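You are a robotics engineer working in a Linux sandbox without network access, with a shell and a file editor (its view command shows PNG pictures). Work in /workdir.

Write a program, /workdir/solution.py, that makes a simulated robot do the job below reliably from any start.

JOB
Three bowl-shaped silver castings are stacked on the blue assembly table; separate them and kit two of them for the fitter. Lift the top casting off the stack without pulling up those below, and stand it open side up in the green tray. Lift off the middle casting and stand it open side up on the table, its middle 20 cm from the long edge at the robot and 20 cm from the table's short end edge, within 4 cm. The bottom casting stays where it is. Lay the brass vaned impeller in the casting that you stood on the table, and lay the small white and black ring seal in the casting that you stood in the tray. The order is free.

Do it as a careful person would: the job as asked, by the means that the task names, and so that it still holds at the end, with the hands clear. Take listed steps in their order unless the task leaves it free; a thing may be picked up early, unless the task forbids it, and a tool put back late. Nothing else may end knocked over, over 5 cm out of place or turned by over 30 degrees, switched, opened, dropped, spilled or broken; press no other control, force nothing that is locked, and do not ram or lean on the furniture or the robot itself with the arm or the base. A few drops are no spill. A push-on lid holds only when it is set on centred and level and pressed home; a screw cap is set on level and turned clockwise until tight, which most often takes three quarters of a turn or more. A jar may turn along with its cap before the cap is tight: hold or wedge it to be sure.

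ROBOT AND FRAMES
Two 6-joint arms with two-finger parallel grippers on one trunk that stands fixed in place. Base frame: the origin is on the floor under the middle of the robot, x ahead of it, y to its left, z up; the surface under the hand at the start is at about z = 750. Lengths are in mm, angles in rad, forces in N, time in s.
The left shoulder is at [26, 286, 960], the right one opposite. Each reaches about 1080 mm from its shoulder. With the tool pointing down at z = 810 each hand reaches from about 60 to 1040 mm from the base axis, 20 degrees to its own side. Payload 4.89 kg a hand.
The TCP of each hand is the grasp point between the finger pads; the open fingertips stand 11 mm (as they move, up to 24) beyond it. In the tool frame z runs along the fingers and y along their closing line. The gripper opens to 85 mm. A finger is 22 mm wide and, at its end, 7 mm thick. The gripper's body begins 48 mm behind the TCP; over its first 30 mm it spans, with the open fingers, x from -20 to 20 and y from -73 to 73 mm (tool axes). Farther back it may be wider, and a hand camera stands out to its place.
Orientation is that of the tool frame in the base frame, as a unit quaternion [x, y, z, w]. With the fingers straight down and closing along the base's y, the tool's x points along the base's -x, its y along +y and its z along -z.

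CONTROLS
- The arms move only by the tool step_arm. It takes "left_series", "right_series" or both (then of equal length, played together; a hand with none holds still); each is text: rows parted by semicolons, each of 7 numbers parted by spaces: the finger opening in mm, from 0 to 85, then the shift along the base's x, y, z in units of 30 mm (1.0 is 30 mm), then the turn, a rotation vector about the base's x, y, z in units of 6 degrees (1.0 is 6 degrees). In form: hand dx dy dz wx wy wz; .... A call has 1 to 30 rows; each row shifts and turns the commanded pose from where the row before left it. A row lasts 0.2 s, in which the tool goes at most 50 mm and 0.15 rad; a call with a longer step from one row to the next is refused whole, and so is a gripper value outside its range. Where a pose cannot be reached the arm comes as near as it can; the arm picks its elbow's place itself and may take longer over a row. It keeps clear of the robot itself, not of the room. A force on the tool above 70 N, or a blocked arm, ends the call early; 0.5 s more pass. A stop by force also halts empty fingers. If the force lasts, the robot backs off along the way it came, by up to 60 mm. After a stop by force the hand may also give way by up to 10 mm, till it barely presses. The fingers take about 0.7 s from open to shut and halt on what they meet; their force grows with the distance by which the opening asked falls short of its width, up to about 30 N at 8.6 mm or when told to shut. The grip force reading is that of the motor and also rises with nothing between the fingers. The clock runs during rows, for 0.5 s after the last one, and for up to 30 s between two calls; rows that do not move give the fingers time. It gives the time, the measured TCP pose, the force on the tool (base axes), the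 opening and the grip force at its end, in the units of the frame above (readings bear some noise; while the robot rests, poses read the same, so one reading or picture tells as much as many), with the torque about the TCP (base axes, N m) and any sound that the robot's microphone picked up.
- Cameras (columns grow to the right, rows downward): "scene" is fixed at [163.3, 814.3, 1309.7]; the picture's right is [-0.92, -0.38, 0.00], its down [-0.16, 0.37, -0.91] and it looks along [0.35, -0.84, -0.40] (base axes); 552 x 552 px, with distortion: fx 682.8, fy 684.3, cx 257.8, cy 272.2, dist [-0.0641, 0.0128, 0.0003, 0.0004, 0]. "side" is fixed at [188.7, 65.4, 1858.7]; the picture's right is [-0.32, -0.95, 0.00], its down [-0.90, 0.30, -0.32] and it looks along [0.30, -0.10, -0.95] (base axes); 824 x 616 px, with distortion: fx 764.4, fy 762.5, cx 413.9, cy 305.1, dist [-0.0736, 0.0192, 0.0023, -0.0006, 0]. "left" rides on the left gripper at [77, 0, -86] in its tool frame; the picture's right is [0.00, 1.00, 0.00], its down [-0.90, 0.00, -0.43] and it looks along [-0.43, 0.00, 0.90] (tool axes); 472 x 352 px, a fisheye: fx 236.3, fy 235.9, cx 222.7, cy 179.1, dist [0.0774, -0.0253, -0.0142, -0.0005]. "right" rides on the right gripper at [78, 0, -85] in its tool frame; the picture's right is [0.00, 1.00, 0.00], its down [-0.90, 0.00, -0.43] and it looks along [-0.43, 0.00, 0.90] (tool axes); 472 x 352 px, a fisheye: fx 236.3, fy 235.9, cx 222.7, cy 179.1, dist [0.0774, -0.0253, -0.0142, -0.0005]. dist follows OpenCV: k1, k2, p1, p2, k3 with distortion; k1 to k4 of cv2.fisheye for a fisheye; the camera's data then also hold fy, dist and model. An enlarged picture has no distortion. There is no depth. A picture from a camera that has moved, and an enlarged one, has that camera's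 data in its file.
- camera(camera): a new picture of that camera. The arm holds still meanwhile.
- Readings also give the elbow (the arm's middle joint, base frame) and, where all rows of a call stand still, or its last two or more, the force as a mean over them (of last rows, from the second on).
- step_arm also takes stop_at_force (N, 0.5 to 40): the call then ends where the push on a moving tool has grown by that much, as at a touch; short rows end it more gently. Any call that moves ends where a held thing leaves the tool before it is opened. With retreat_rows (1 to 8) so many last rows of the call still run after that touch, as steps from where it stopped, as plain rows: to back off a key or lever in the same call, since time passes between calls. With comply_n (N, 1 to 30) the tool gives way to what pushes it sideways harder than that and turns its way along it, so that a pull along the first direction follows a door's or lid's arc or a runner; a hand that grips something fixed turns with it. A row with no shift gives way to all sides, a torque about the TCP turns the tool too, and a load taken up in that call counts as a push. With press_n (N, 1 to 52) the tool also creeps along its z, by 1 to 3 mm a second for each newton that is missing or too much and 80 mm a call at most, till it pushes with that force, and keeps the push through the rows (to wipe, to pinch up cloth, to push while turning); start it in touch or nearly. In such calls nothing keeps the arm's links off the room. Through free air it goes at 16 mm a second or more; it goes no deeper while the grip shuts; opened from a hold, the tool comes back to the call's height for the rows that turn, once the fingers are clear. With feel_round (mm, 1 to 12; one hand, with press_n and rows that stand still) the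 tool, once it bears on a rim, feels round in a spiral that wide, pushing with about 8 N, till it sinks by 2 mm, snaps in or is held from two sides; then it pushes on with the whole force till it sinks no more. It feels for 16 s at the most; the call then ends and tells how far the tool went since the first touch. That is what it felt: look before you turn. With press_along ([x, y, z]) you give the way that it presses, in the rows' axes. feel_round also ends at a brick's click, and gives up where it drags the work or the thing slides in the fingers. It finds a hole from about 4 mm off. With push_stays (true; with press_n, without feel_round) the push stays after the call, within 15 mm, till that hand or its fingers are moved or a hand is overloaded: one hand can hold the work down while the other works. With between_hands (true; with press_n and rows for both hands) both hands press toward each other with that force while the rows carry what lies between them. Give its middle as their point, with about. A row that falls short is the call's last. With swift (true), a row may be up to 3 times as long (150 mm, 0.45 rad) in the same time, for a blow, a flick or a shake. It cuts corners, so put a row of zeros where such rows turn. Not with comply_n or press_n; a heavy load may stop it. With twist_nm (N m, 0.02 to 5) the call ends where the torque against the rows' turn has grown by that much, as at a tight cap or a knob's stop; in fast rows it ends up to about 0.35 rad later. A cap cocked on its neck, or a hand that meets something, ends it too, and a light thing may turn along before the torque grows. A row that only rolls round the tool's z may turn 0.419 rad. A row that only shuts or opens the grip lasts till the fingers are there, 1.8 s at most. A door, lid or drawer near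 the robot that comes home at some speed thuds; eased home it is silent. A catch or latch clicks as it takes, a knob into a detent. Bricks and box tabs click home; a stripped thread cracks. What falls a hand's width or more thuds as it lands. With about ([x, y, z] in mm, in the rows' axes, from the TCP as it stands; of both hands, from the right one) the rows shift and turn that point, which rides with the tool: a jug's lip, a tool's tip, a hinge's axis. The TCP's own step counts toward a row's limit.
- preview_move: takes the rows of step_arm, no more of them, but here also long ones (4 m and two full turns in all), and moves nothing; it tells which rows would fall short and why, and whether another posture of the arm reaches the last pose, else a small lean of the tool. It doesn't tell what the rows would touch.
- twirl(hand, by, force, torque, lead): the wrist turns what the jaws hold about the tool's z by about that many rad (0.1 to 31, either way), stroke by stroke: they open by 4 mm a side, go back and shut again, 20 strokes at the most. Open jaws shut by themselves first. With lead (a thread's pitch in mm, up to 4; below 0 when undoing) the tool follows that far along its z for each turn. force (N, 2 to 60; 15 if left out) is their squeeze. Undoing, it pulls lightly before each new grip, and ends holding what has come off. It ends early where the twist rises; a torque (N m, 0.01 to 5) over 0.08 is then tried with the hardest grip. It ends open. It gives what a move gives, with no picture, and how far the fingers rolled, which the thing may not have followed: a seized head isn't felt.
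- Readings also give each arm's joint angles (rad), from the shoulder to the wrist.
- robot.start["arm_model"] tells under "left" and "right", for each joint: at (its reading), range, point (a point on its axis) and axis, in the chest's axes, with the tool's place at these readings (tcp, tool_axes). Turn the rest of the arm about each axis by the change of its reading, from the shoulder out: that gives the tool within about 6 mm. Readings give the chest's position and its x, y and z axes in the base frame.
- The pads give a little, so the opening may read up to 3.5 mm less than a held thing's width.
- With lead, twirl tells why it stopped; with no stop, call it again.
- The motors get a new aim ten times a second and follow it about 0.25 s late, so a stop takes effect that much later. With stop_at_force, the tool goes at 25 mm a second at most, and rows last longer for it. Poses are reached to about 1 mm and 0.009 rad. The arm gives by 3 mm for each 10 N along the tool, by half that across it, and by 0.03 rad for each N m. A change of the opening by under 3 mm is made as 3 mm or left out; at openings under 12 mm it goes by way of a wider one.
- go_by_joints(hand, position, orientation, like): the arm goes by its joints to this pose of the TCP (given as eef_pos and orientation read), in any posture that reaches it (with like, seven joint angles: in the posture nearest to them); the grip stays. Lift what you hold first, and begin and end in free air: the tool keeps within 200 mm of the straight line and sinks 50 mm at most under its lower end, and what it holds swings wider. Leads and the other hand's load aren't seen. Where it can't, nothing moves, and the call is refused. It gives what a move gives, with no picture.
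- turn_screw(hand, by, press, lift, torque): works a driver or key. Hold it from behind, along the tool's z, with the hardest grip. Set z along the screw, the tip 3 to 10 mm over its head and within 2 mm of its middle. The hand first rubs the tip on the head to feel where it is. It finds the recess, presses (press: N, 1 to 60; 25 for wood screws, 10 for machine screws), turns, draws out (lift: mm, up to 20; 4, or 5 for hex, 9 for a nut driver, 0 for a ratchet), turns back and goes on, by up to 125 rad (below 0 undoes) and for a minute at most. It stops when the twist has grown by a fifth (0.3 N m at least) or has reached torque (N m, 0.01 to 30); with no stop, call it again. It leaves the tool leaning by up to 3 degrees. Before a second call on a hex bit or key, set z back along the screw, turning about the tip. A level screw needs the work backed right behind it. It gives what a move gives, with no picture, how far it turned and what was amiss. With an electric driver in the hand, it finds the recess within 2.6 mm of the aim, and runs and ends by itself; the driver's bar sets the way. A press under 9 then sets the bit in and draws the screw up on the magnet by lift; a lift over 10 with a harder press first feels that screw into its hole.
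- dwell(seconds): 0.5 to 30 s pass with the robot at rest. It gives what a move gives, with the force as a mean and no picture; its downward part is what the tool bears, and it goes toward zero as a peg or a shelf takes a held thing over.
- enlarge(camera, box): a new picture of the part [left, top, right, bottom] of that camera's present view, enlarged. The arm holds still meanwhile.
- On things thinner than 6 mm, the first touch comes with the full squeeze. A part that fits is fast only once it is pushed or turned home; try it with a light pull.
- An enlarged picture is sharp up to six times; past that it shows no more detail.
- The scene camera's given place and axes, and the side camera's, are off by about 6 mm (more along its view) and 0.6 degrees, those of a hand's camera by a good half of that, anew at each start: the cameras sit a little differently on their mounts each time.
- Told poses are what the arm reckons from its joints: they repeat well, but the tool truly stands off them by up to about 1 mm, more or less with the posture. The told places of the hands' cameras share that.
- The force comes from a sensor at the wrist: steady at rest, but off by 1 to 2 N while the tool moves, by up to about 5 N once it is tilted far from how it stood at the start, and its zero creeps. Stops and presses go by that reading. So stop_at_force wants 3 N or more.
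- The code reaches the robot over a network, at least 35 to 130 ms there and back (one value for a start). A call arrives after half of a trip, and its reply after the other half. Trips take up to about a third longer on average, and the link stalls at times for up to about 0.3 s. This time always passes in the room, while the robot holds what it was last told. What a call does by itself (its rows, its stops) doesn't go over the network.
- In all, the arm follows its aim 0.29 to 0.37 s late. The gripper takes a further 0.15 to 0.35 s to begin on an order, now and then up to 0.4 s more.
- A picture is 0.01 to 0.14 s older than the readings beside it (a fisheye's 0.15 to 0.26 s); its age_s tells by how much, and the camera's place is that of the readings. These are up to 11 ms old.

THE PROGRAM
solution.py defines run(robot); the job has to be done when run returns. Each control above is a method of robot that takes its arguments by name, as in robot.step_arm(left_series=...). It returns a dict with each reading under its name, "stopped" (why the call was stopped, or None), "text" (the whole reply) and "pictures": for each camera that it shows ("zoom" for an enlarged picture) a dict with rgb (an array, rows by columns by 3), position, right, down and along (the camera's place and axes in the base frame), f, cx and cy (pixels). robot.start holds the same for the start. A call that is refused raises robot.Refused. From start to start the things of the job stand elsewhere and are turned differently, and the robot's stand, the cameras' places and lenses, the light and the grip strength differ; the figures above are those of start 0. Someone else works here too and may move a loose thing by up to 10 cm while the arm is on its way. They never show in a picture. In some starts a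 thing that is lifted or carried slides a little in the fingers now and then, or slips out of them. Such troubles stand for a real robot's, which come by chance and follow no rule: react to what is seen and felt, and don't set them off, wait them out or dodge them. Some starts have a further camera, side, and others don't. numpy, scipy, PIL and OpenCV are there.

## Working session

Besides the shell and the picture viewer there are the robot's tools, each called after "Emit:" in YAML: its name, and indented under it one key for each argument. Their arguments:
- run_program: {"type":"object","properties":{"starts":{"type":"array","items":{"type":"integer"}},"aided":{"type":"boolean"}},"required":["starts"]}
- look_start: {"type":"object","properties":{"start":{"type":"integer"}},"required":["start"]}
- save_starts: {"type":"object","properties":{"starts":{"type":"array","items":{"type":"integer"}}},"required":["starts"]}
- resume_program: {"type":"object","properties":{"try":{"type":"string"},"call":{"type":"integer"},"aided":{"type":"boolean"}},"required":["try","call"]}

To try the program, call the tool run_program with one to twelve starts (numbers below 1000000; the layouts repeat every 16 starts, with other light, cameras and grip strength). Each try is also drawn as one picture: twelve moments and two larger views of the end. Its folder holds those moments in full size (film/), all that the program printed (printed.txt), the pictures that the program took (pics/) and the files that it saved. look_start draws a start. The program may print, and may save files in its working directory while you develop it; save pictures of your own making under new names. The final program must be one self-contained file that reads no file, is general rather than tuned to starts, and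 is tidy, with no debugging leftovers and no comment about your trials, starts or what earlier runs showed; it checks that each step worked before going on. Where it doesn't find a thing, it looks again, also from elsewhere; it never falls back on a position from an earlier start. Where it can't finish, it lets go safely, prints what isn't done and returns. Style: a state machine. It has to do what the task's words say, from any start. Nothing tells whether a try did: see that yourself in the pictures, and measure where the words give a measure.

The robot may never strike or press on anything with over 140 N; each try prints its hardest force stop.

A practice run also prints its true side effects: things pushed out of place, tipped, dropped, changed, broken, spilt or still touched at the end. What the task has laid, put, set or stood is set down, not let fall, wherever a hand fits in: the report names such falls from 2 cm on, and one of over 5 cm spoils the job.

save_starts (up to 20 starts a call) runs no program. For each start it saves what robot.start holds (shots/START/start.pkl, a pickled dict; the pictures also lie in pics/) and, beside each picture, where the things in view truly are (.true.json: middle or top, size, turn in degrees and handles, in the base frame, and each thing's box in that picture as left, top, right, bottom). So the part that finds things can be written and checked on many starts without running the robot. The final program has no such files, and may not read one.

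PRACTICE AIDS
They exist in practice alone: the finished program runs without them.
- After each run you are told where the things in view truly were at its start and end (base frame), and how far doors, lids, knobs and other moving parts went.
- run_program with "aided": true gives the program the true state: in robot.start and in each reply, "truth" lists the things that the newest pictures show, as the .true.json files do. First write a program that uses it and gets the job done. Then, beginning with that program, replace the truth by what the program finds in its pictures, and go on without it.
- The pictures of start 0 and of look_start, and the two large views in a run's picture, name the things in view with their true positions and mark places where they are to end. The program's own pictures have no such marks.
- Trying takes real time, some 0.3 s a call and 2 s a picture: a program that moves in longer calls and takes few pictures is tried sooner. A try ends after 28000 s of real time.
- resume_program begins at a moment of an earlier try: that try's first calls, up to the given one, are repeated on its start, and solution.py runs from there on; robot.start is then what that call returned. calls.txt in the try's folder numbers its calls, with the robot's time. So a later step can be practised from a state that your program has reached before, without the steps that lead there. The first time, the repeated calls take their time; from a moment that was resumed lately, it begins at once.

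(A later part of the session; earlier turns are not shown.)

Emit:
run_program:
  starts: [0]
  aided: true

```text
start 0: the program ran to its end; ended at 234 s after 127 calls; force stops 0; side effects: none; picture: runs/006_start0/film.png
truly, at the start (base frame, mm): volute casting middle [517.0, -45.0, 897.0], turned -96.0 degrees; finished tray top [654.0, 247.0, 754.0], turned 116.0 degrees; volute casting middle [522.0, -54.0, 841.0], turned -90.0 degrees; brass impeller middle [363.0, -347.0, 758.0], turned 146.0 degrees; shaft seal middle [476.0, 73.0, 759.0], turned 120.0 degrees; cable hank middle [815.0, 336.0, 1135.0], turned -90.0 degrees; finished tray middle [654.0, 247.0, 770.0], turned 116.0 degrees; volute casting middle [520.0, -50.0, 781.0], turned -90.0 degrees; cable hank middle [815.0, 461.0, 1155.0], turned -90.0 degrees; submersible pump middle [427.0, 489.0, 904.0], turned -84.0 degrees
truly, at the end (base frame, mm): volute casting middle [655.0, 216.0, 785.0], turned -123.0 degrees; finished tray top [654.0, 247.0, 754.0], turned 116.0 degrees; volute casting middle [504.0, -268.0, 781.0], turned -106.0 degrees; line end top [550.0, -100.0, 750.0], turned -90.0 degrees; brass impeller middle [504.0, -267.0, 766.0], turned 146.0 degrees; shaft seal middle [658.0, 231.0, 771.0], turned 72.0 degrees; submersible pump middle [427.0, 489.0, 904.0], turned -84.0 degrees; submersible pump middle [429.0, 583.0, 890.0], turned -94.0 degrees; cable hank middle [815.0, 336.0, 1135.0], turned -90.0 degrees; cable hank middle [815.0, 461.0, 1155.0], turned -90.0 degrees; submersible pump middle [633.0, 532.0, 921.0], turned -96.0 degrees
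 #117 t216.2 l [657.6 143.5 969.4] F [-0.2, -1.3, 0.3] gap 85.3  
      #118 cam left [('volute', [655.0, 216.0, 785.0], 0), ('volute', [504.0, -268.0, 781.0], 0), ('brass ', [504.0, -267.0, 766.0], 0), ('shaft ', [658.0, 231.0, 771.0], 0), ('finish', [654.0, 247.0, 770.0], 0), ('volute', [520.0, -50.0, 781.0], 0)]
    find_rims(1) 0.4s: ['[656.6 216.7 815.1] tilt 3.1 score 0.94 err [ 2.7  2.  -0.8]']
      #119 t218.4 l [611.5 148.1 924.7] F [0.0, -1.0, 1.2] gap 85.3  
      #120 cam left [('volute', [655.0, 216.0, 785.0], 0), ('volute', [504.0, -268.0, 781.0], 0), ('brass ', [504.0, -267.0, 766.0], 0), ('shaft ', [658.0, 231.0, 771.0], 0), ('finish', [654.0, 247.0, 770.0], 0), ('volute', [520.0, -50.0, 781.0], 0)]
    find_rims(2) 0.5s: ['[657.  217.4 815. ] tilt 0.8 score 0.93 err [ 2.4  1.2 -1. ]']
    find_tray(2) 1.1s: (array([656.1, 248.4, 750. ]), 116, array([2.1, 1.4, 0. ]))
    find_seals(1) 0.1s: [(array([659.1, 234.5, 750. ]), 0.26, array([  1.1,   3.5, -12. ]))]
    find_seals(1) 0.1s: [(array([661.7, 234.2, 750. ]), 0.19, array([  3.7,   3.2, -12. ]))]
  > CHOOSE seal t218
  > INSPECT seal t218
      #121 t224.4 l [ 399.9  380.8 1189.4] F [0.1, -0.5, 0.1] gap 85.3  
      #122 t225.7 r [ 400.3 -380.2 1189.1] F [0.7, 0.3, 0.4] gap 85.3  
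      #123 t228.4 r [ 524.  -266.1  978.5] F [-0.1, -0.7, 0.3] gap 85.3  
      #124 cam right [('volute', [655.0, 216.0, 785.0], 0), ('volute', [504.0, -268.0, 781.0], 0), ('brass ', [504.0, -267.0, 766.0], 0), ('shaft ', [658.0, 231.0, 771.0], 0), ('volute', [520.0, -50.0, 781.0], 0)]
    find_rims(1) 0.4s: ['[ 498.3 -267.1  808.2] tilt 1.9 score 0.95 err [-4.7  1.1 -3.8]']
      #125 t230.6 r [ 532.9 -312.5  933.4] F [1.3, 0.0, 0.5] gap 85.3  
      #126 cam right [('volute', [655.0, 216.0, 785.0], 0), ('volute', [504.0, -268.0, 781.0], 0), ('brass ', [504.0, -267.0, 766.0], 0), ('shaft ', [658.0, 231.0, 771.0], 0), ('volute', [520.0, -50.0, 781.0], 0)]
    find_rims(2) 0.5s: ['[ 498.1 -267.2  807.4] tilt 2.7 score 0.93 err [-4.6  1.6 -4.6]']
    find_impellers(1) 0.0s: [(array([ 499.7, -265.5,  750. ]), 0.99, array([-4.3,  1.5, -8. ]))]
    find_impellers(1) 0.0s: [(array([ 499.2, -264.1,  750. ]), 0.98, array([-4.8,  2.9, -8. ]))]
  > FINISH impeller t231
      #127 t234.1 r [ 399.6 -379.5 1189.8] F [0.3, -0.3, -0.2] gap 85.3  
done: stand the top casting in the tray
done: stand the middle casting on its spot
done: lay the impeller in the casting on the table
done: lay the seal in the casting in the tray
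```

```bash
cd /workdir && ls -la && wc -l src/*.py tools/* && cat src/a_head.py src/b_vision.py
```

```text
total 96
drwxr-xr-x  9 agent agent  4096 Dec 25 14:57 .
drwxr-xr-x 22 root  root   4096 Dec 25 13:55 ..
drwxr-xr-x  2 agent agent  4096 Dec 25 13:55 pics
drwxr-xr-x  5 agent agent  4096 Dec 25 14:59 runs
drwxr-xr-x 58 agent agent  4096 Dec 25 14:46 shots
-rw-r--r--  1 agent agent 59199 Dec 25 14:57 solution.py
drwxr-xr-x  2 agent agent  4096 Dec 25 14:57 src
drwxr-xr-x  3 agent agent  4096 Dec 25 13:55 start0
drwxr-xr-x  2 agent agent  4096 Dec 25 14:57 tools
drwxr-xr-x  2 agent agent  4096 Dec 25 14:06 v
  155 src/a_head.py
  307 src/b_vision.py
  146 src/c_hand.py
  596 src/d_job.py
    4 tools/build.sh
   53 tools/common.py
   11 tools/dbg.py
   48 tools/e1.py
   61 tools/e2.py
   40 tools/fit0.py
   20 tools/fitlib.py
   51 tools/harness.py
   14 tools/mont.py
   22 tools/t_vis.py
   14 tools/truth.py
 1542 total
"""Unstack two castings and kit them with an impeller and a seal.

The left hand takes the top casting to the tray and lays the seal in it. The right hand takes the
middle casting to its spot on the table and lays the impeller in it. Everything is found in camera
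pictures. Lengths are in mm, angles in rad and forces in N, in the base frame unless said otherwise.
"""
from dataclasses import dataclass
from enum import Enum, auto

import cv2
import numpy as np
from scipy.optimize import least_squares
from scipy.spatial.transform import Rotation, Slerp

TABLE_Z = 750.0
SPOT_FROM_EDGES = 200.0

RIM_OUTER, RIM_INNER, BODY_RADIUS = 74.8, 58.5, 66.0
CASTING_HEIGHT, CASTING_DEPTH, CASTING_WEIGHT = 62.0, 55.0, 4.4

TRAY_HALF = np.array([135.0, 105.0])
TRAY_LIP, TRAY_WALL, TRAY_HEIGHT, TRAY_FLOOR = 6.0, 11.0, 40.0, 4.0

UP = np.array([0.0, 0.0, 1.0])
FINGERS_DOWN = np.diag([-1.0, 1.0, -1.0])
CAMERA_IN_TOOL = np.array([77.0, 0.0, -86.0])
SIGHT_IN_TOOL = np.array([-0.2, 0.0, 0.98])

STACK = ("top", "middle", "bottom")
WORK_LOW, WORK_HIGH = np.array([200.0, -520.0, TABLE_Z]), np.array([920.0, 500.0, TABLE_Z + 210])
PARKING = {"left": np.array([400.0, 380.0, 1190.0]), "right": np.array([400.0, -380.0, 1190.0])}
LOOKOUT_Z = 1150.0
LOOKOUTS = (("right", 420, -220), ("left", 460, 170), ("left", 560, 120), ("right", 570, -140),
            ("right", 390, -20), ("left", 360, 260), ("right", 600, -300))
HAND_SIDE = np.array([-0.34, -0.94, 0.0])  # the side of a casting that a hand holds if it can choose
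YAW_LIMIT, WRIST_LEAN, TRAVEL_MARGIN = np.radians(110), np.radians(17), 24.0
GRIP_SLANT, GRIP_DEPTH = np.radians(19), 11.0
WALL_OPENING, RELEASE_OPENING, WALL_GAP = 48.0, 38.0, (8.0, 27.0)
CLEAR_RIM = 0.7  # the share of a rim's visible outline that must lie on edges in the pictures
MOST_SETBACKS = 6


# ---------------------------------------------------------------------------------------- geometry

def unit(v):
    v = np.asarray(v, float)
    return v / np.maximum(np.linalg.norm(v, axis=-1, keepdims=True), 1e-9)


def heading(angle):
    return np.array([np.cos(angle), np.sin(angle), 0.0])


def at_height(point, z):
    return np.array([point[0], point[1], z], float)


def flat_distance(a, b):
    return float(np.hypot(a[0] - b[0], a[1] - b[1]))


def swing(a, b):
    """The shortest rotation that takes direction a to direction b."""
    pivot = np.cross(a, b)
    return Rotation.from_rotvec(unit(pivot) * np.arctan2(np.linalg.norm(pivot), a @ b))


def hoop(axis, count):
    """Unit vectors all round an axis, or round each of an array of axes."""
    first = unit(np.cross(axis, [0.936, 0.352, 0.0]))[..., None, :]
    second = np.cross(axis[..., None, :], first)
    angles = np.arange(count)[:, None] * 2 * np.pi / count
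    return np.cos(angles) * first + np.sin(angles) * second


def tool_frame(yaw, pointing=-UP):
    """The tool's axes: turned by yaw about the vertical, then leant to point the given way."""
    turn = swing(-UP, unit(pointing)) * Rotation.from_rotvec(UP * yaw)
    return turn.as_matrix() @ FINGERS_DOWN


def yaw_of(frame):
    x_axis = swing(frame[:, 2], -UP).apply(frame[:, 0].copy())
    return float(np.arctan2(-x_axis[1], -x_axis[0]))


def tip_reach(opening):
    """How far the fingertips stand beyond the TCP; the fingers swing on links as they shut."""
    return np.sqrt(57.5 ** 2 - (opening / 2 - 5.7) ** 2) - 33.0


def gripper_boxes(opening):
    """Finger, knuckle, linkage, body and camera as (low, high) corners in tool x, |y| and z."""
    half, tip, back = opening / 2, tip_reach(opening), -300.0
    return np.array([[[-11, half, back], [11, half + 13, tip]],
                     [[-18, half, back], [18, half + 32, tip - 40]],
                     [[-20, 0, back], [20, 73, -48]],
                     [[-60, 0, back], [42, 45, -65]],
                     [[30, 0, back], [102, 22, -68]]], float)


@dataclass
class Rim:
    """A casting, by the middle of its flange's top face and the way that it opens."""
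    centre: np.ndarray
    axis: np.ndarray
    score: float = 0.0

    @property
    def base(self):
        return self.centre - CASTING_HEIGHT * self.axis

    @property
    def tilt(self):
        return float(np.arccos(np.clip(self.axis[2], -1, 1)))

    @property
    def lowest(self):
        return self.base[2] - BODY_RADIUS * np.sin(self.tilt)

    def moved(self, position, frame):
        return Rim(position + frame @ self.centre, frame @ self.axis, self.score)

    def seen_from(self, position, frame):
        return self.moved(-frame.T @ position, frame.T)

    def outline(self):
        spokes = hoop(self.axis, 72)
        rings = [(RIM_OUTER, 0), (RIM_INNER, 0), (RIM_OUTER, 8), (BODY_RADIUS, 35), (BODY_RADIUS, 60)]
        return np.vstack([self.centre - depth * self.axis + radius * spokes for radius, depth in rings])


@dataclass
class Tray:
    centre: np.ndarray
    yaw: float

    def local(self, point):
        offset = at_height(point - self.centre, 0)
        return np.array([offset @ heading(self.yaw), offset @ heading(self.yaw + np.pi / 2)])

    def point(self, along, across):
        return self.centre + along * heading(self.yaw) + across * heading(self.yaw + np.pi / 2)

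    def room(self, point):
        """The distance from a point to the nearest wall's inner face; below zero outside."""
        return float(np.min(TRAY_HALF - TRAY_WALL - np.abs(self.local(point))))

    def outline(self):
        run = np.linspace(-1, 1, 45)
        edges = [(t, s) for s in (-1, 1) for t in run] + [(s, t) for s in (-1, 1) for t in run]
        return np.array([self.point(*(half * edge)) + TRAY_HEIGHT * UP
                         for half in (TRAY_HALF, TRAY_HALF - TRAY_WALL) for edge in edges])


# ------------------------------------------------------------------------------------------ vision

class View:
    """One picture with its camera's geometry, its colour masks and the pixels that can be trusted."""

    def __init__(self, picture, tool=None):
        self.origin = np.array(picture["position"], float)
        self.axes = np.array([picture[key] for key in ("right", "down", "along")], float)
        self.focal = np.array([picture["f"], picture.get("fy", picture["f"])], float)
        self.middle = np.array([picture["cx"], picture["cy"]], float)
        self.fisheye = picture.get("model") == "fisheye"
        self.dist = np.array(picture.get("dist", np.zeros(5)), float)
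        self.rgb = cv2.GaussianBlur(np.asarray(picture["rgb"], np.float32), (0, 0), 0.8)
        self.size = np.array(self.rgb.shape[1::-1])
        self.clear = self._clear_pixels(tool)
        red, green, blue = np.moveaxis(self.rgb / (self.rgb.sum(2, keepdims=True) + 20), 2, 0)
        self.green = (green - np.maximum(red, blue) > 0.05) & self.clear
        self.blue = (blue - red > 0.14) & (blue > green) & self.clear
        self.brass = (red - blue > 0.14) & (green - blue > 0.08) & self.clear

    def _clear_pixels(self, tool):
        """Masks out the lens's dark corners and, for a hand camera, the hand's own gripper."""
        columns, rows = np.meshgrid(np.arange(1.5, self.size[0], 4), np.arange(1.5, self.size[1], 4))
        rays = self.rays(np.column_stack([columns.ravel(), rows.ravel()]))
        hidden = rays @ self.axes[2] < 0.5
        if tool is not None:
            position, frame, boxes = tool
            origin, rays = (self.origin - position) @ frame, rays @ frame + 1e-9
            for corners in boxes:
                for side in (1, -1):
                    spans = (corners[:, None] * [1, side, 1] - origin) / rays
                    hidden |= np.maximum(spans.min(0).max(1), 0) < spans.max(0).min(1)
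        hidden = cv2.dilate(hidden.reshape(columns.shape).astype(np.uint8), np.ones((5, 5), np.uint8))
        clear = cv2.resize(hidden, tuple(map(int, self.size)), interpolation=cv2.INTER_NEAREST) == 0
        clear[[0, 1, -2, -1]] = clear[:, [0, 1, -2, -1]] = False
        return clear

    def project(self, points):
        local = (points - self.origin) @ self.axes.T
        xy, depth, k = local[..., :2], local[..., 2:], self.dist
        if self.fisheye:
            radius = np.hypot(xy[..., :1], xy[..., 1:]) + 1e-9
            angle = np.minimum(np.arctan2(radius, depth), 1.4)
            a2 = angle * angle
            xy = xy * (angle * (1 + a2 * (k[0] + a2 * (k[1] + a2 * (k[2] + a2 * k[3])))) / radius)
        else:
            xy = np.clip(xy / np.maximum(depth, 1.0), -1.2, 1.2)
            r2 = (xy * xy).sum(-1, keepdims=True)
            skew = k[[3, 2]]
            xy = xy * (1 + r2 * (k[0] + r2 * (k[1] + r2 * k[4])) + 2 * (xy @ skew)[..., None]) + r2 * skew
        return self.middle + self.focal * xy

    def rays(self, pixels):
        xy = ((np.asarray(pixels, float) - self.middle) / self.focal).reshape(-1, 1, 2)
        undistort = cv2.fisheye.undistortPoints if self.fisheye else cv2.undistortPoints
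        xy = undistort(xy, np.eye(3), self.dist).reshape(-1, 2)
        return unit(np.column_stack([xy, np.ones(len(xy))]) @ self.axes)

    def on_level(self, pixels, z):
        """Where the pixels' rays meet the level plane at height z."""
        rays = self.rays(pixels)
        return self.origin + rays * ((z - self.origin[2]) / np.minimum(rays[:, 2:], -1e-3))

    def pick(self, image, pixels):
        index = np.clip(pixels + 0.5, 0, self.size - 1).astype(int)
        return image[index[..., 1], index[..., 0]]

    def sample(self, pixels):
        grid = pixels.reshape(-1, pixels.shape[-2], 2).astype(np.float32)
        colours = cv2.remap(self.rgb, grid, None, cv2.INTER_LINEAR, borderMode=cv2.BORDER_REPLICATE)
        return colours.reshape(pixels.shape[:-1] + (3,))

    def border(self, inside, outside):
        """The pixels on the edge of one mask that have the other mask just beyond them."""
        edge = inside & (cv2.erode(inside.astype(np.uint8), np.ones((3, 3), np.uint8)) == 0)
        soft = cv2.GaussianBlur(inside.astype(np.float32), (0, 0), 2.0)
        pixels = np.argwhere(edge)[:, ::-1].astype(float)
        outward = -unit(np.stack(np.gradient(soft)[::-1], -1)[edge])
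        keep = self.pick(outside, pixels + 3 * outward) & self.pick(outside, pixels + 5 * outward)
        return (pixels + 0.5 * outward)[keep], outward[keep]


def blobs(mask, smallest, bridge=3):
    """The connected parts of a mask, with their holes filled, as contours; the largest first."""
    closed = cv2.morphologyEx(mask.astype(np.uint8), cv2.MORPH_CLOSE, np.ones((bridge, bridge), np.uint8))
    contours = cv2.findContours(closed, cv2.RETR_EXTERNAL, cv2.CHAIN_APPROX_NONE)[0]
    return sorted((c for c in contours if cv2.contourArea(c) >= smallest), key=cv2.contourArea, reverse=True)


def filled(contours, shape):
    return cv2.drawContours(np.zeros(shape, np.uint8), contours, -1, 1, cv2.FILLED) > 0


def find_table_corner(views):
    """The corner where the table's edge at the robot meets its short end, and the table's yaw."""
    points, outwards, tops = [], [], []
    for view in views:
        table = filled(blobs(view.blue, 1500, 7), view.blue.shape)
        pixels, outward = view.border(table, view.clear & ~table & ~view.green)
        if len(pixels):
            points.append(view.on_level(pixels, TABLE_Z))
            outwards.append(unit(view.on_level(pixels + outward, TABLE_Z) - points[-1]))
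            tops.append(view.on_level(np.argwhere(table)[::40, ::-1], TABLE_Z))
    if not points:
        return None
    points, outwards, tops = np.vstack(points), np.vstack(outwards), np.vstack(tops)
    near = np.linalg.norm(points[:, :2], axis=1) < 1100

    def edge(inward):
        offsets = points[near & (outwards @ inward < -0.85)] @ inward
        offsets = offsets[offsets < np.percentile(tops @ inward, 2) + 15]
        if not len(offsets):
            return 0, 0.0
        votes = np.abs(offsets[:, None] - offsets[::3]) < 4
        best = votes[:, votes.sum(0).argmax()]
        return int(best.sum()), float(offsets[best].mean())

    trials = [(edge(heading(yaw)), edge(heading(yaw + np.pi / 2)), yaw) for yaw in np.radians(np.arange(-30, 30, 0.5))]
    (long_votes, ahead), (end_votes, aside), yaw = max(trials, key=lambda t: t[0][0] + t[1][0])
    if min(long_votes, end_votes) < 50:
        return None
    return at_height(ahead * heading(yaw) + aside * heading(yaw + np.pi / 2), TABLE_Z), yaw


def find_tray(views):
    """Fits the tray's box so that the rays along its green outline just graze it."""
    levels = np.linspace(0, 1, 5)
    halves = TRAY_HALF - TRAY_LIP * (1 - levels)[:, None, None]
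    traces, on_outline, errors = [], [], []
    for view in views:
        green = filled(blobs(view.green, 500), view.green.shape)
        border = view.border(green, view.clear & ~green & (view.rgb[..., 2] > 1.15 * view.rgb[..., 0]))[0][::3]
        pixels = np.vstack([border, np.argwhere(green)[::97, ::-1]])
        if len(border):
            trace = np.stack([view.on_level(pixels, TABLE_Z + TRAY_HEIGHT * level) for level in levels])
            traces.append(trace[..., :2])
            on_outline.append(np.arange(len(pixels)) < len(border))
            errors.append(2 + 0.007 * ((trace[2] - view.origin) ** 2).sum(1) / (view.origin[2] - trace[2, :, 2]))
    if not traces:
        return None
    traces, on_outline, errors = np.concatenate(traces, 1), np.concatenate(on_outline), np.concatenate(errors)

    def local(pose):
        cos, sin = np.cos(pose[2]), np.sin(pose[2])
        return (traces - pose[:2]) @ np.array([[cos, -sin], [sin, cos]])

    def misfit(pose):
        beyond = (np.abs(local(pose)) - halves).max(-1).min(0) / errors
        return np.where(on_outline, beyond, np.maximum(beyond, 0))

    middle = np.median(traces[2], axis=0)
    shifts = np.arange(-120, 121, 20)
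    seeds = [np.array([middle[0] + dx, middle[1] + dy, yaw])
             for dx in shifts for dy in shifts for yaw in np.radians(np.arange(0, 180, 10))]
    seeds.sort(key=lambda pose: np.minimum(np.abs(misfit(pose)), 6).sum())
    fits = [least_squares(misfit, seed, loss="cauchy", f_scale=0.7, x_scale=[1, 1, 0.01]) for seed in seeds[:12]]
    pose = min(fits, key=lambda fit: fit.cost).x
    grazing = on_outline & (np.abs(misfit(pose)) < 1.5)
    on_end = (np.abs(local(pose)[-1]) - TRAY_HALF).argmax(1) == 0
    if grazing.sum() < 0.55 * on_outline.sum() or min((grazing & on_end).sum(), (grazing & ~on_end).sum()) < 10:
        return None
    return Tray(at_height(pose, TABLE_Z), float(pose[2]))


def rim_circles(centre, axis, count):
    spokes = hoop(axis, count)
    return centre + np.stack([RIM_OUTER * spokes, RIM_INNER * spokes])


def rim_edges(view, pixels, reach):
    """For each point of the projected circles: its normal, and the offset to the likeliest edge."""
    along = unit(np.roll(pixels, -1, 1) - np.roll(pixels, 1, 1))
    normals = along[..., ::-1] * [1, -1]
    steps = np.arange(-reach, reach + 0.1, 0.5)
    colours = view.sample(pixels[..., None, :] + normals[..., None, :] * steps[:, None])
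    slope = np.linalg.norm(colours[..., 2:, :] - colours[..., :-2, :], axis=-1) / (colours[..., 1:-1, :].mean(-1) + 30)
    middle = slope[..., 1:-1]
    peaks = (middle >= slope[..., 2:]) & (middle > slope[..., :-2]) & (middle > 0.035)
    merit = peaks * np.sqrt(middle) * np.exp(-(steps[2:-2] / reach) ** 2)
    return normals, steps[2:-2][merit.argmax(-1)], merit.max(-1) > 0


def refine_rim(views, rim, reaches=(7, 5, 4, 3, 3)):
    """Draws the flange's two circles onto the pictures' edges and scores how well they lie there.

    Each picture may shift a little, which takes up the error in its camera's told place."""
    spokes = hoop(rim.axis, 4)[:2]

    def circles(x):
        points = rim_circles(rim.centre + x[:3], unit(rim.axis + x[3:5] @ spokes / RIM_OUTER), 72)
        return [view.project(points) + shift for view, shift in zip(views, x[5:].reshape(-1, 2))]

    x = np.zeros(5 + 2 * len(views))
    prior = np.diag([0.02] * 5 + [1.0] * (len(x) - 5))
    for reach in reaches:
        now = circles(x)
        nudged = [circles(x + step) for step in 0.1 * np.eye(len(x))]
        rows, targets = [prior], [-prior @ x]
        for i, view in enumerate(views):
            normals, offsets, found = rim_edges(view, now[i], reach)
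            found &= view.pick(view.clear, now[i])
            weight = 1 / np.sqrt(1 + (offsets[found] / (0.3 * reach)) ** 2)
            slopes = np.stack([((n[i] - now[i]) * normals).sum(-1)[found] / 0.1 for n in nudged], -1)
            rows.append(slopes * weight[:, None])
            targets.append(offsets[found] * weight)
        x = x + np.linalg.lstsq(np.vstack(rows), np.concatenate(targets), rcond=None)[0]

    result = Rim(rim.centre + x[:3], unit(rim.axis + x[3:5] @ spokes / RIM_OUTER))
    hits = seen = 0
    for view, pixels in zip(views, circles(x)):
        if unit(view.origin - result.centre) @ result.axis > 0.3:
            _, offsets, found = rim_edges(view, pixels, 3)
            flange = pixels.mean(0)
            visible = view.pick(view.clear, pixels)
            grey = ~view.pick(view.blue | view.green, flange)
            hits += (found & visible & grey & (np.abs(offsets) <= 1)).sum()
            seen += visible.sum()
    result.score = hits / max(seen, 80)
    return result


def edge_distances(view):
    """For eight directions, each pixel's distance to the nearest edge that runs that way."""
    image = np.clip(90 * np.log((view.rgb + 30) / 30), 0, 255).astype(np.uint8)
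    edges = (cv2.Canny(image, 14, 30, L2gradient=True) > 0) & view.clear
    dx, dy = (cv2.Sobel(image, cv2.CV_32F, *order) for order in ((1, 0), (0, 1)))
    runs = 0.5 * np.arctan2(2 * (dx * dy).sum(2), (dx * dx - dy * dy).sum(2)) + np.pi / 2
    return np.stack([cv2.distanceTransform((~edges | (np.cos(2 * (runs - way)) < 0.7)).astype(np.uint8), cv2.DIST_L2, 3)
                     for way in np.arange(8) * np.pi / 8], -1)


def find_rims(views, low, high, tilt_limit=np.radians(50), around=UP):
    """The castings whose rims have their middles in a box, the clearest first."""
    centres = np.stack(np.meshgrid(*(np.arange(a, b + 1, 9.0) for a, b in zip(low, high))), -1).reshape(-1, 3)
    patch = np.vstack([np.zeros(3), 40 * hoop(around, 6)])
    grey_votes = np.zeros(len(centres))
    for view in views:
        pixels = view.project(centres[:, None] + patch)
        coloured = view.pick(view.blue | view.green, pixels)
        grey_votes += (view.pick(view.clear, pixels) & ~coloured).sum(1) - 3 * coloured.sum(1)
    order = np.argsort(-grey_votes)[:2500]
    centres = centres[order[grey_votes[order] >= 5]]
    if not len(centres):
        return []

    pitch = np.radians(10)
    axes = np.vstack([around] + [np.cos(tilt) * around + np.sin(tilt) * hoop(around, int(2 * np.pi * np.sin(tilt) / pitch))
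                                 for tilt in np.arange(pitch, tilt_limit + 0.01, pitch)])
    merit = np.zeros((len(axes), len(centres)))
    for view in views:
        distances = edge_distances(view)
        coloured = view.blue | view.green
        slack = 8 * view.focal[0] / np.linalg.norm(centres - view.origin, axis=1)[:, None]
        for row, axis in zip(merit, axes):
            pixels = view.project(rim_circles(np.zeros(3), axis, 16)[:, None] + centres[:, None])
            along = np.roll(pixels, -1, 2) - np.roll(pixels, 1, 2)
            ways = np.round(np.arctan2(along[..., 1], along[..., 0]) * 8 / np.pi).astype(int) % 8
            index = np.clip(pixels + 0.5, 0, view.size - 1).astype(int)
            closeness = np.maximum(1 - distances[index[..., 1], index[..., 0], ways] / slack, 0)
            score = closeness.mean((0, 2)) - 0.5 * view.pick(coloured, pixels.mean(0)).mean(1)
            row += score * np.clip(unit(view.origin - centres) @ axis, 0, 0.7)

    seeds = []
    for a, c in zip(*np.unravel_index(np.argsort(-merit, axis=None)[:1500], merit.shape)):
        seed = Rim(centres[c], axes[a])
        if len(seeds) < 30 and all(np.linalg.norm(seed.centre - s.centre) > 14 or seed.axis @ s.axis < 0.96 for s in seeds):
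            seeds.append(seed)
    rims = []
    for rim in sorted((refine_rim(views, seed) for seed in seeds), key=lambda r: -r.score):
        if all(np.linalg.norm(rim.centre - other.centre) > 100 for other in rims):
            rims.append(rim)
    return rims


def find_impellers(view, support):
    """The middles of the brass discs of the impeller's size that lie on a level."""
    found = []
    for contour in blobs(view.brass, 40, 5):
        outline = view.on_level(cv2.convexHull(contour)[:, 0], support + 4)[:, :2].astype(np.float32)
        middle, radius = cv2.minEnclosingCircle(outline)
        if 25 < radius < 38 and cv2.contourArea(outline) > 0.6 * np.pi * radius ** 2:
            found.append((at_height(middle, support), 1 - abs(radius - 30) / 20))
    return sorted(found, key=lambda f: -f[1])


def find_seals(view, support):
    """The middles of the small white rings with a dark bore that stand on a level."""
    top = support + 18
    pixels = np.argwhere(view.clear)[:, ::-1]
    white = view.rgb.min(2)
    pixels = pixels[view.pick(cv2.dilate(white, np.ones((25, 25), np.uint8)) > 1.3 * white + 20, pixels)]
    if not len(pixels):
        return []
    centres = view.on_level(pixels, top)
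    centres = centres[np.linalg.norm(centres - view.origin, axis=1) < 1500]
    spokes = hoop(UP, 12)
    ring, bore, outside = (view.pick(white, view.project(centres[:, None] + r * spokes)) for r in (9.0, 2.5, 16.5))
    bright = np.sort(ring, axis=1)[:, 1]
    contrast = (bright - np.maximum(bore.mean(1), np.sort(outside, axis=1)[:, 8])) / (bright + 30)
    found = []
    for i in np.argsort(-contrast)[:300]:
        if contrast[i] > 0.12 and all(flat_distance(centres[i], other) > 25 for other, _ in found):
            peak = (np.linalg.norm(centres - centres[i], axis=1) < 5) & (contrast > 0.8 * contrast[i])
            found.append((at_height(centres[peak].mean(0), support), float(contrast[i])))
    return found
```

```bash
cd /workdir && cat src/c_hand.py tools/harness.py tools/build.sh
```

```text
# ------------------------------------------------------------------------------------------ motion

class Setback(Exception):
    """A step did not turn out as it should."""


@dataclass
class Part:
    """A small round part: its size, how it is gripped and found, and where its foot was last seen."""
    radius: float
    height: float
    opening: float
    grip_height: float
    find: object
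    foot: object = None

    @property
    def foot_reach(self):
        """How far beyond the TCP the foot is while the part is held."""
        return tip_reach(2 * self.radius) + self.grip_height

    def outline(self):
        return np.vstack([self.foot + self.height * UP + r * hoop(UP, 24) for r in (self.radius, self.radius / 2)])


class Hand:
    """One arm with its gripper and camera. The load is a Part, or a Rim in the tool's frame."""

    def __init__(self, robot, side):
        self.robot, self.side = robot, side
        self.reading = robot.start
        self.opening = float(np.clip(self.gap, 0, 85))
        self.load = None

    @property
    def position(self):
        return np.array(self.reading[f"{self.side}_eef_pos"], float)

    @property
    def frame(self):
        return Rotation.from_quat(self.reading[f"{self.side}_orientation"]).as_matrix()

    @property
    def gap(self):
        return float(self.reading[f"{self.side}_finger_gap"])

    def boxes(self, opening=None):
        """The gripper's boxes, with one more in front for a part that it holds."""
        boxes = gripper_boxes(min(self.gap, 85) if opening is None else opening)
        if isinstance(self.load, Part):
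            radius, reach = self.load.radius, self.load.foot_reach
            boxes = np.vstack([[[[-radius, 0, reach - self.load.height], [radius, radius, reach]]], boxes])
        return boxes

    def view(self, picture):
        return View(picture, (self.position, self.frame, self.boxes()[:-2]))

    def look(self):
        return self.view(self.robot.camera(camera=self.side)["pictures"][self.side])

    def clearance(self, position, frame, cloud, opening=None):
        """The least distance from the gripper and its load, at this pose, to a cloud of points."""
        local = (cloud - position) @ frame
        local = local[np.linalg.norm(local, axis=1) < 300]
        if not len(local):
            return 100.0
        folded = np.column_stack([local[:, 0], np.abs(local[:, 1]), local[:, 2]])[:, None]
        boxes = self.boxes(opening)
        least = np.linalg.norm(folded - np.clip(folded, boxes[:, 0], boxes[:, 1]), axis=2).min()
        if isinstance(self.load, Rim):
            height = (local - self.load.base) @ self.load.axis
            radial = np.linalg.norm(np.cross(local - self.load.base, self.load.axis), axis=1)
            radius = np.where(height > CASTING_HEIGHT - 20, RIM_OUTER, BODY_RADIUS)
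            least = min(least, np.hypot(np.maximum(radial - radius, 0), np.maximum(-height, 0)).min())
        return float(least)

    def _play(self, steps, **options):
        """Plays rows of (shift, turn); gives the reason if the robot stopped early."""
        rows = [" ".join(f"{v:.4f}" for v in (self.opening, *(shift / 30), *(np.degrees(turn) / 6)))
                for shift, turn in steps]
        for first in range(0, len(rows), 30):
            series = {f"{self.side}_series": "; ".join(rows[first:first + 30])}
            self.reading = self.robot.step_arm(**series, **options)
            if self.reading["stopped"]:
                return self.reading["stopped"]
        return None

    def _rest(self, rows):
        return [(np.zeros(3), np.zeros(3))] * rows

    def set_opening(self, opening):
        self.opening = float(opening)
        self._play(self._rest(3))

    def upward_force(self):
        self._play(self._rest(3))
        return self.reading.get(f"{self.side}_mean force", self.reading[f"{self.side}_contact_force"])[2]

    def glide(self, poses, stride=None):
        """Goes through a list of (position, frame), easing in and out, and comes to rest."""
        stride, turn_stride = stride or (22.0 if self.load else 40.0), 0.07 if self.load else 0.12
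        positions = np.array([self.position] + [pose[0] for pose in poses])
        frames = Rotation.from_matrix([self.frame] + [pose[1] for pose in poses])
        lengths = np.maximum(np.linalg.norm(np.diff(positions, axis=0), axis=1) / stride,
                             (frames[1:] * frames[:-1].inv()).magnitude() / turn_stride)
        marks = np.concatenate([[0], np.cumsum(lengths + 1e-6)])
        count = int(np.ceil(marks[-1])) + 2
        pace = np.cumsum(np.minimum(1, np.minimum(np.arange(1, count + 1), np.arange(count, 0, -1)) / 3))
        times = np.concatenate([[0], pace / pace[-1]]) * marks[-1]
        way = np.column_stack([np.interp(times, marks, column) for column in positions.T])
        turns = Slerp(marks, frames)(times)
        stopped = self._play(list(zip(np.diff(way, axis=0), (turns[1:] * turns[:-1].inv()).as_rotvec())) + self._rest(1))
        if stopped:
            raise Setback(stopped)
        askew = (Rotation.from_matrix(self.frame) * frames[-1].inv()).magnitude()
        if np.linalg.norm(self.position - positions[-1]) > 8 or askew > 0.08:
            raise Setback(f"the {self.side} hand did not get to {positions[-1].round()}")

    def shift(self, offset, stride=None):
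        self.glide([(self.position + offset, self.frame)], stride)

    def feel(self, target, force=4.0, stride=2.5):
        """Goes slowly and straight toward a point; tells whether it met something on the way."""
        offset = target - self.position
        count = int(np.ceil(np.linalg.norm(offset) / stride + 1e-6))
        return bool(self._play([(offset / count, np.zeros(3))] * count, stop_at_force=force))

    def travel(self, position, frame, cloud):
        """Goes to a pose on a low arc that keeps the gripper and its load clear of the cloud."""
        pivot = self.load.base if isinstance(self.load, Rim) else np.zeros(3)
        start, end = self.position + self.frame @ pivot, position + frame @ pivot
        first_yaw, last_yaw = yaw_of(self.frame), yaw_of(frame)
        shares = np.linspace(0, 1, 3 + int(max(flat_distance(start, end) / 15, abs(last_yaw - first_yaw) / 0.15)))
        frames = [tool_frame(first_yaw + s * (last_yaw - first_yaw), (1 - s) * self.frame[:, 2] + s * frame[:, 2])
                  for s in shares]
        points = start + shares[:, None] * (end - start)
        for point, axes in zip(points, frames):
            while self.clearance(point - axes @ pivot, axes, cloud) < TRAVEL_MARGIN:
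                point[2] += 5
        heights = points[:, 2].copy()
        for i in range(len(points)):
            for j in range(i + 2, len(points)):
                points[i:j + 1, 2] = np.maximum(points[i:j + 1, 2], np.linspace(heights[i], heights[j], j - i + 1))
        self.glide([(point - axes @ pivot, axes) for point, axes in zip(points, frames)] + [(position, frame)])




# ---- development harness (logging only)
import time as _time, pickle as _pickle
np.set_printoptions(precision=1, suppress=True, linewidth=200)
_plain_run = run
class _Spy:
    def __init__(s, robot):
        s._r = robot; s.start = robot.start; s.Refused = robot.Refused; s.truth = robot.start.get('truth', []); s.n = 0; s.t = 0
    def step_arm(s, **k):
        r = s._r.step_arm(**k); s.n += 1; s.t = r['time']
        h = 'left' if 'left_series' in k else 'right'
        print('      #%d t%.1f %s' % (s.n, r['time'], h[0]), np.array(r[h + '_eef_pos']), 'F', r[h + '_contact_force'], 'gap', r[h + '_finger_gap'], k.get('stop_at_force', ''), (r['stopped'] or '')[:150])
        return r
    def camera(s, **k):
        r = s._r.camera(**k); s.n += 1
        if 'truth' in r:
            s.truth = r['truth']
            print('      #%d cam' % s.n, k['camera'], [(t['name'][:6], t['centre'], t['tilt']) for t in s.truth if 'centre' in t and t['name'][:6] in ('volute', 'brass ', 'shaft ', 'finish')])
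        return r
def run(robot):
    spy = _Spy(robot); g = globals()
    def err(name, p):
        c = [np.array(t['centre']) for t in spy.truth if t['name'] == name and 'centre' in t]
        return min((p - x for x in c), key=np.linalg.norm) if c else None
    def rim_s(r): return '%s tilt %.1f score %.2f err %s' % (r.centre, np.degrees(r.tilt), r.score, err('volute casting', r.centre - 31 * r.axis))
    depth = [0]
    def wrap(name, show):
        f = g[name]
        def w(*a, **k):
            depth[0] += 1; t = _time.process_time(); r = f(*a, **k); depth[0] -= 1
            if not depth[0]: print('    %s(%d) %.1fs:' % (name, len(a[0]) if isinstance(a[0], list) else 1, _time.process_time() - t), show(r))
            return r
        g[name] = w
    wrap('find_rims', lambda r: [rim_s(x) for x in r[:3]]); wrap('refine_rim', rim_s)
    wrap('find_tray', lambda r: r and (r.centre, round(np.degrees(r.yaw)), err('finished tray', r.centre + 20 * UP)))
    wrap('find_table_corner', str)
    wrap('find_seals', lambda r: [(p, round(q, 2), err('shaft seal', p + 9 * UP)) for p, q in r[:3]])
    wrap('find_impellers', lambda r: [(p, round(q, 2), err('brass impeller', p + 8 * UP)) for p, q in r[:3]])
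    init = View.__init__
    def vinit(self, picture, tool=None):
        init(self, picture, tool); _pickle.dump((picture, tool, spy.truth), open('view_%03d.pkl' % spy.n, 'wb'))
    View.__init__ = vinit
    for st in State:
        if st is not State.END:
            def mk(f, n):
                def w(self):
                    print('  >', n, self.task.thing, 't%.0f' % spy.t); return f(self)
                return w
            setattr(Job, st.name.lower(), mk(getattr(Job, st.name.lower()), st.name))
    _plain_run(spy)
#!/bin/bash
cd /workdir; cat src/a_head.py src/b_vision.py src/c_hand.py src/d_job.py > solution.py
if [ "$1" != final ]; then cat tools/harness.py "$@" >> solution.py; echo "print_tail=None" >/dev/null; fi
python3 -m py_compile solution.py && rm -rf __pycache__ && wc -l solution.py
```

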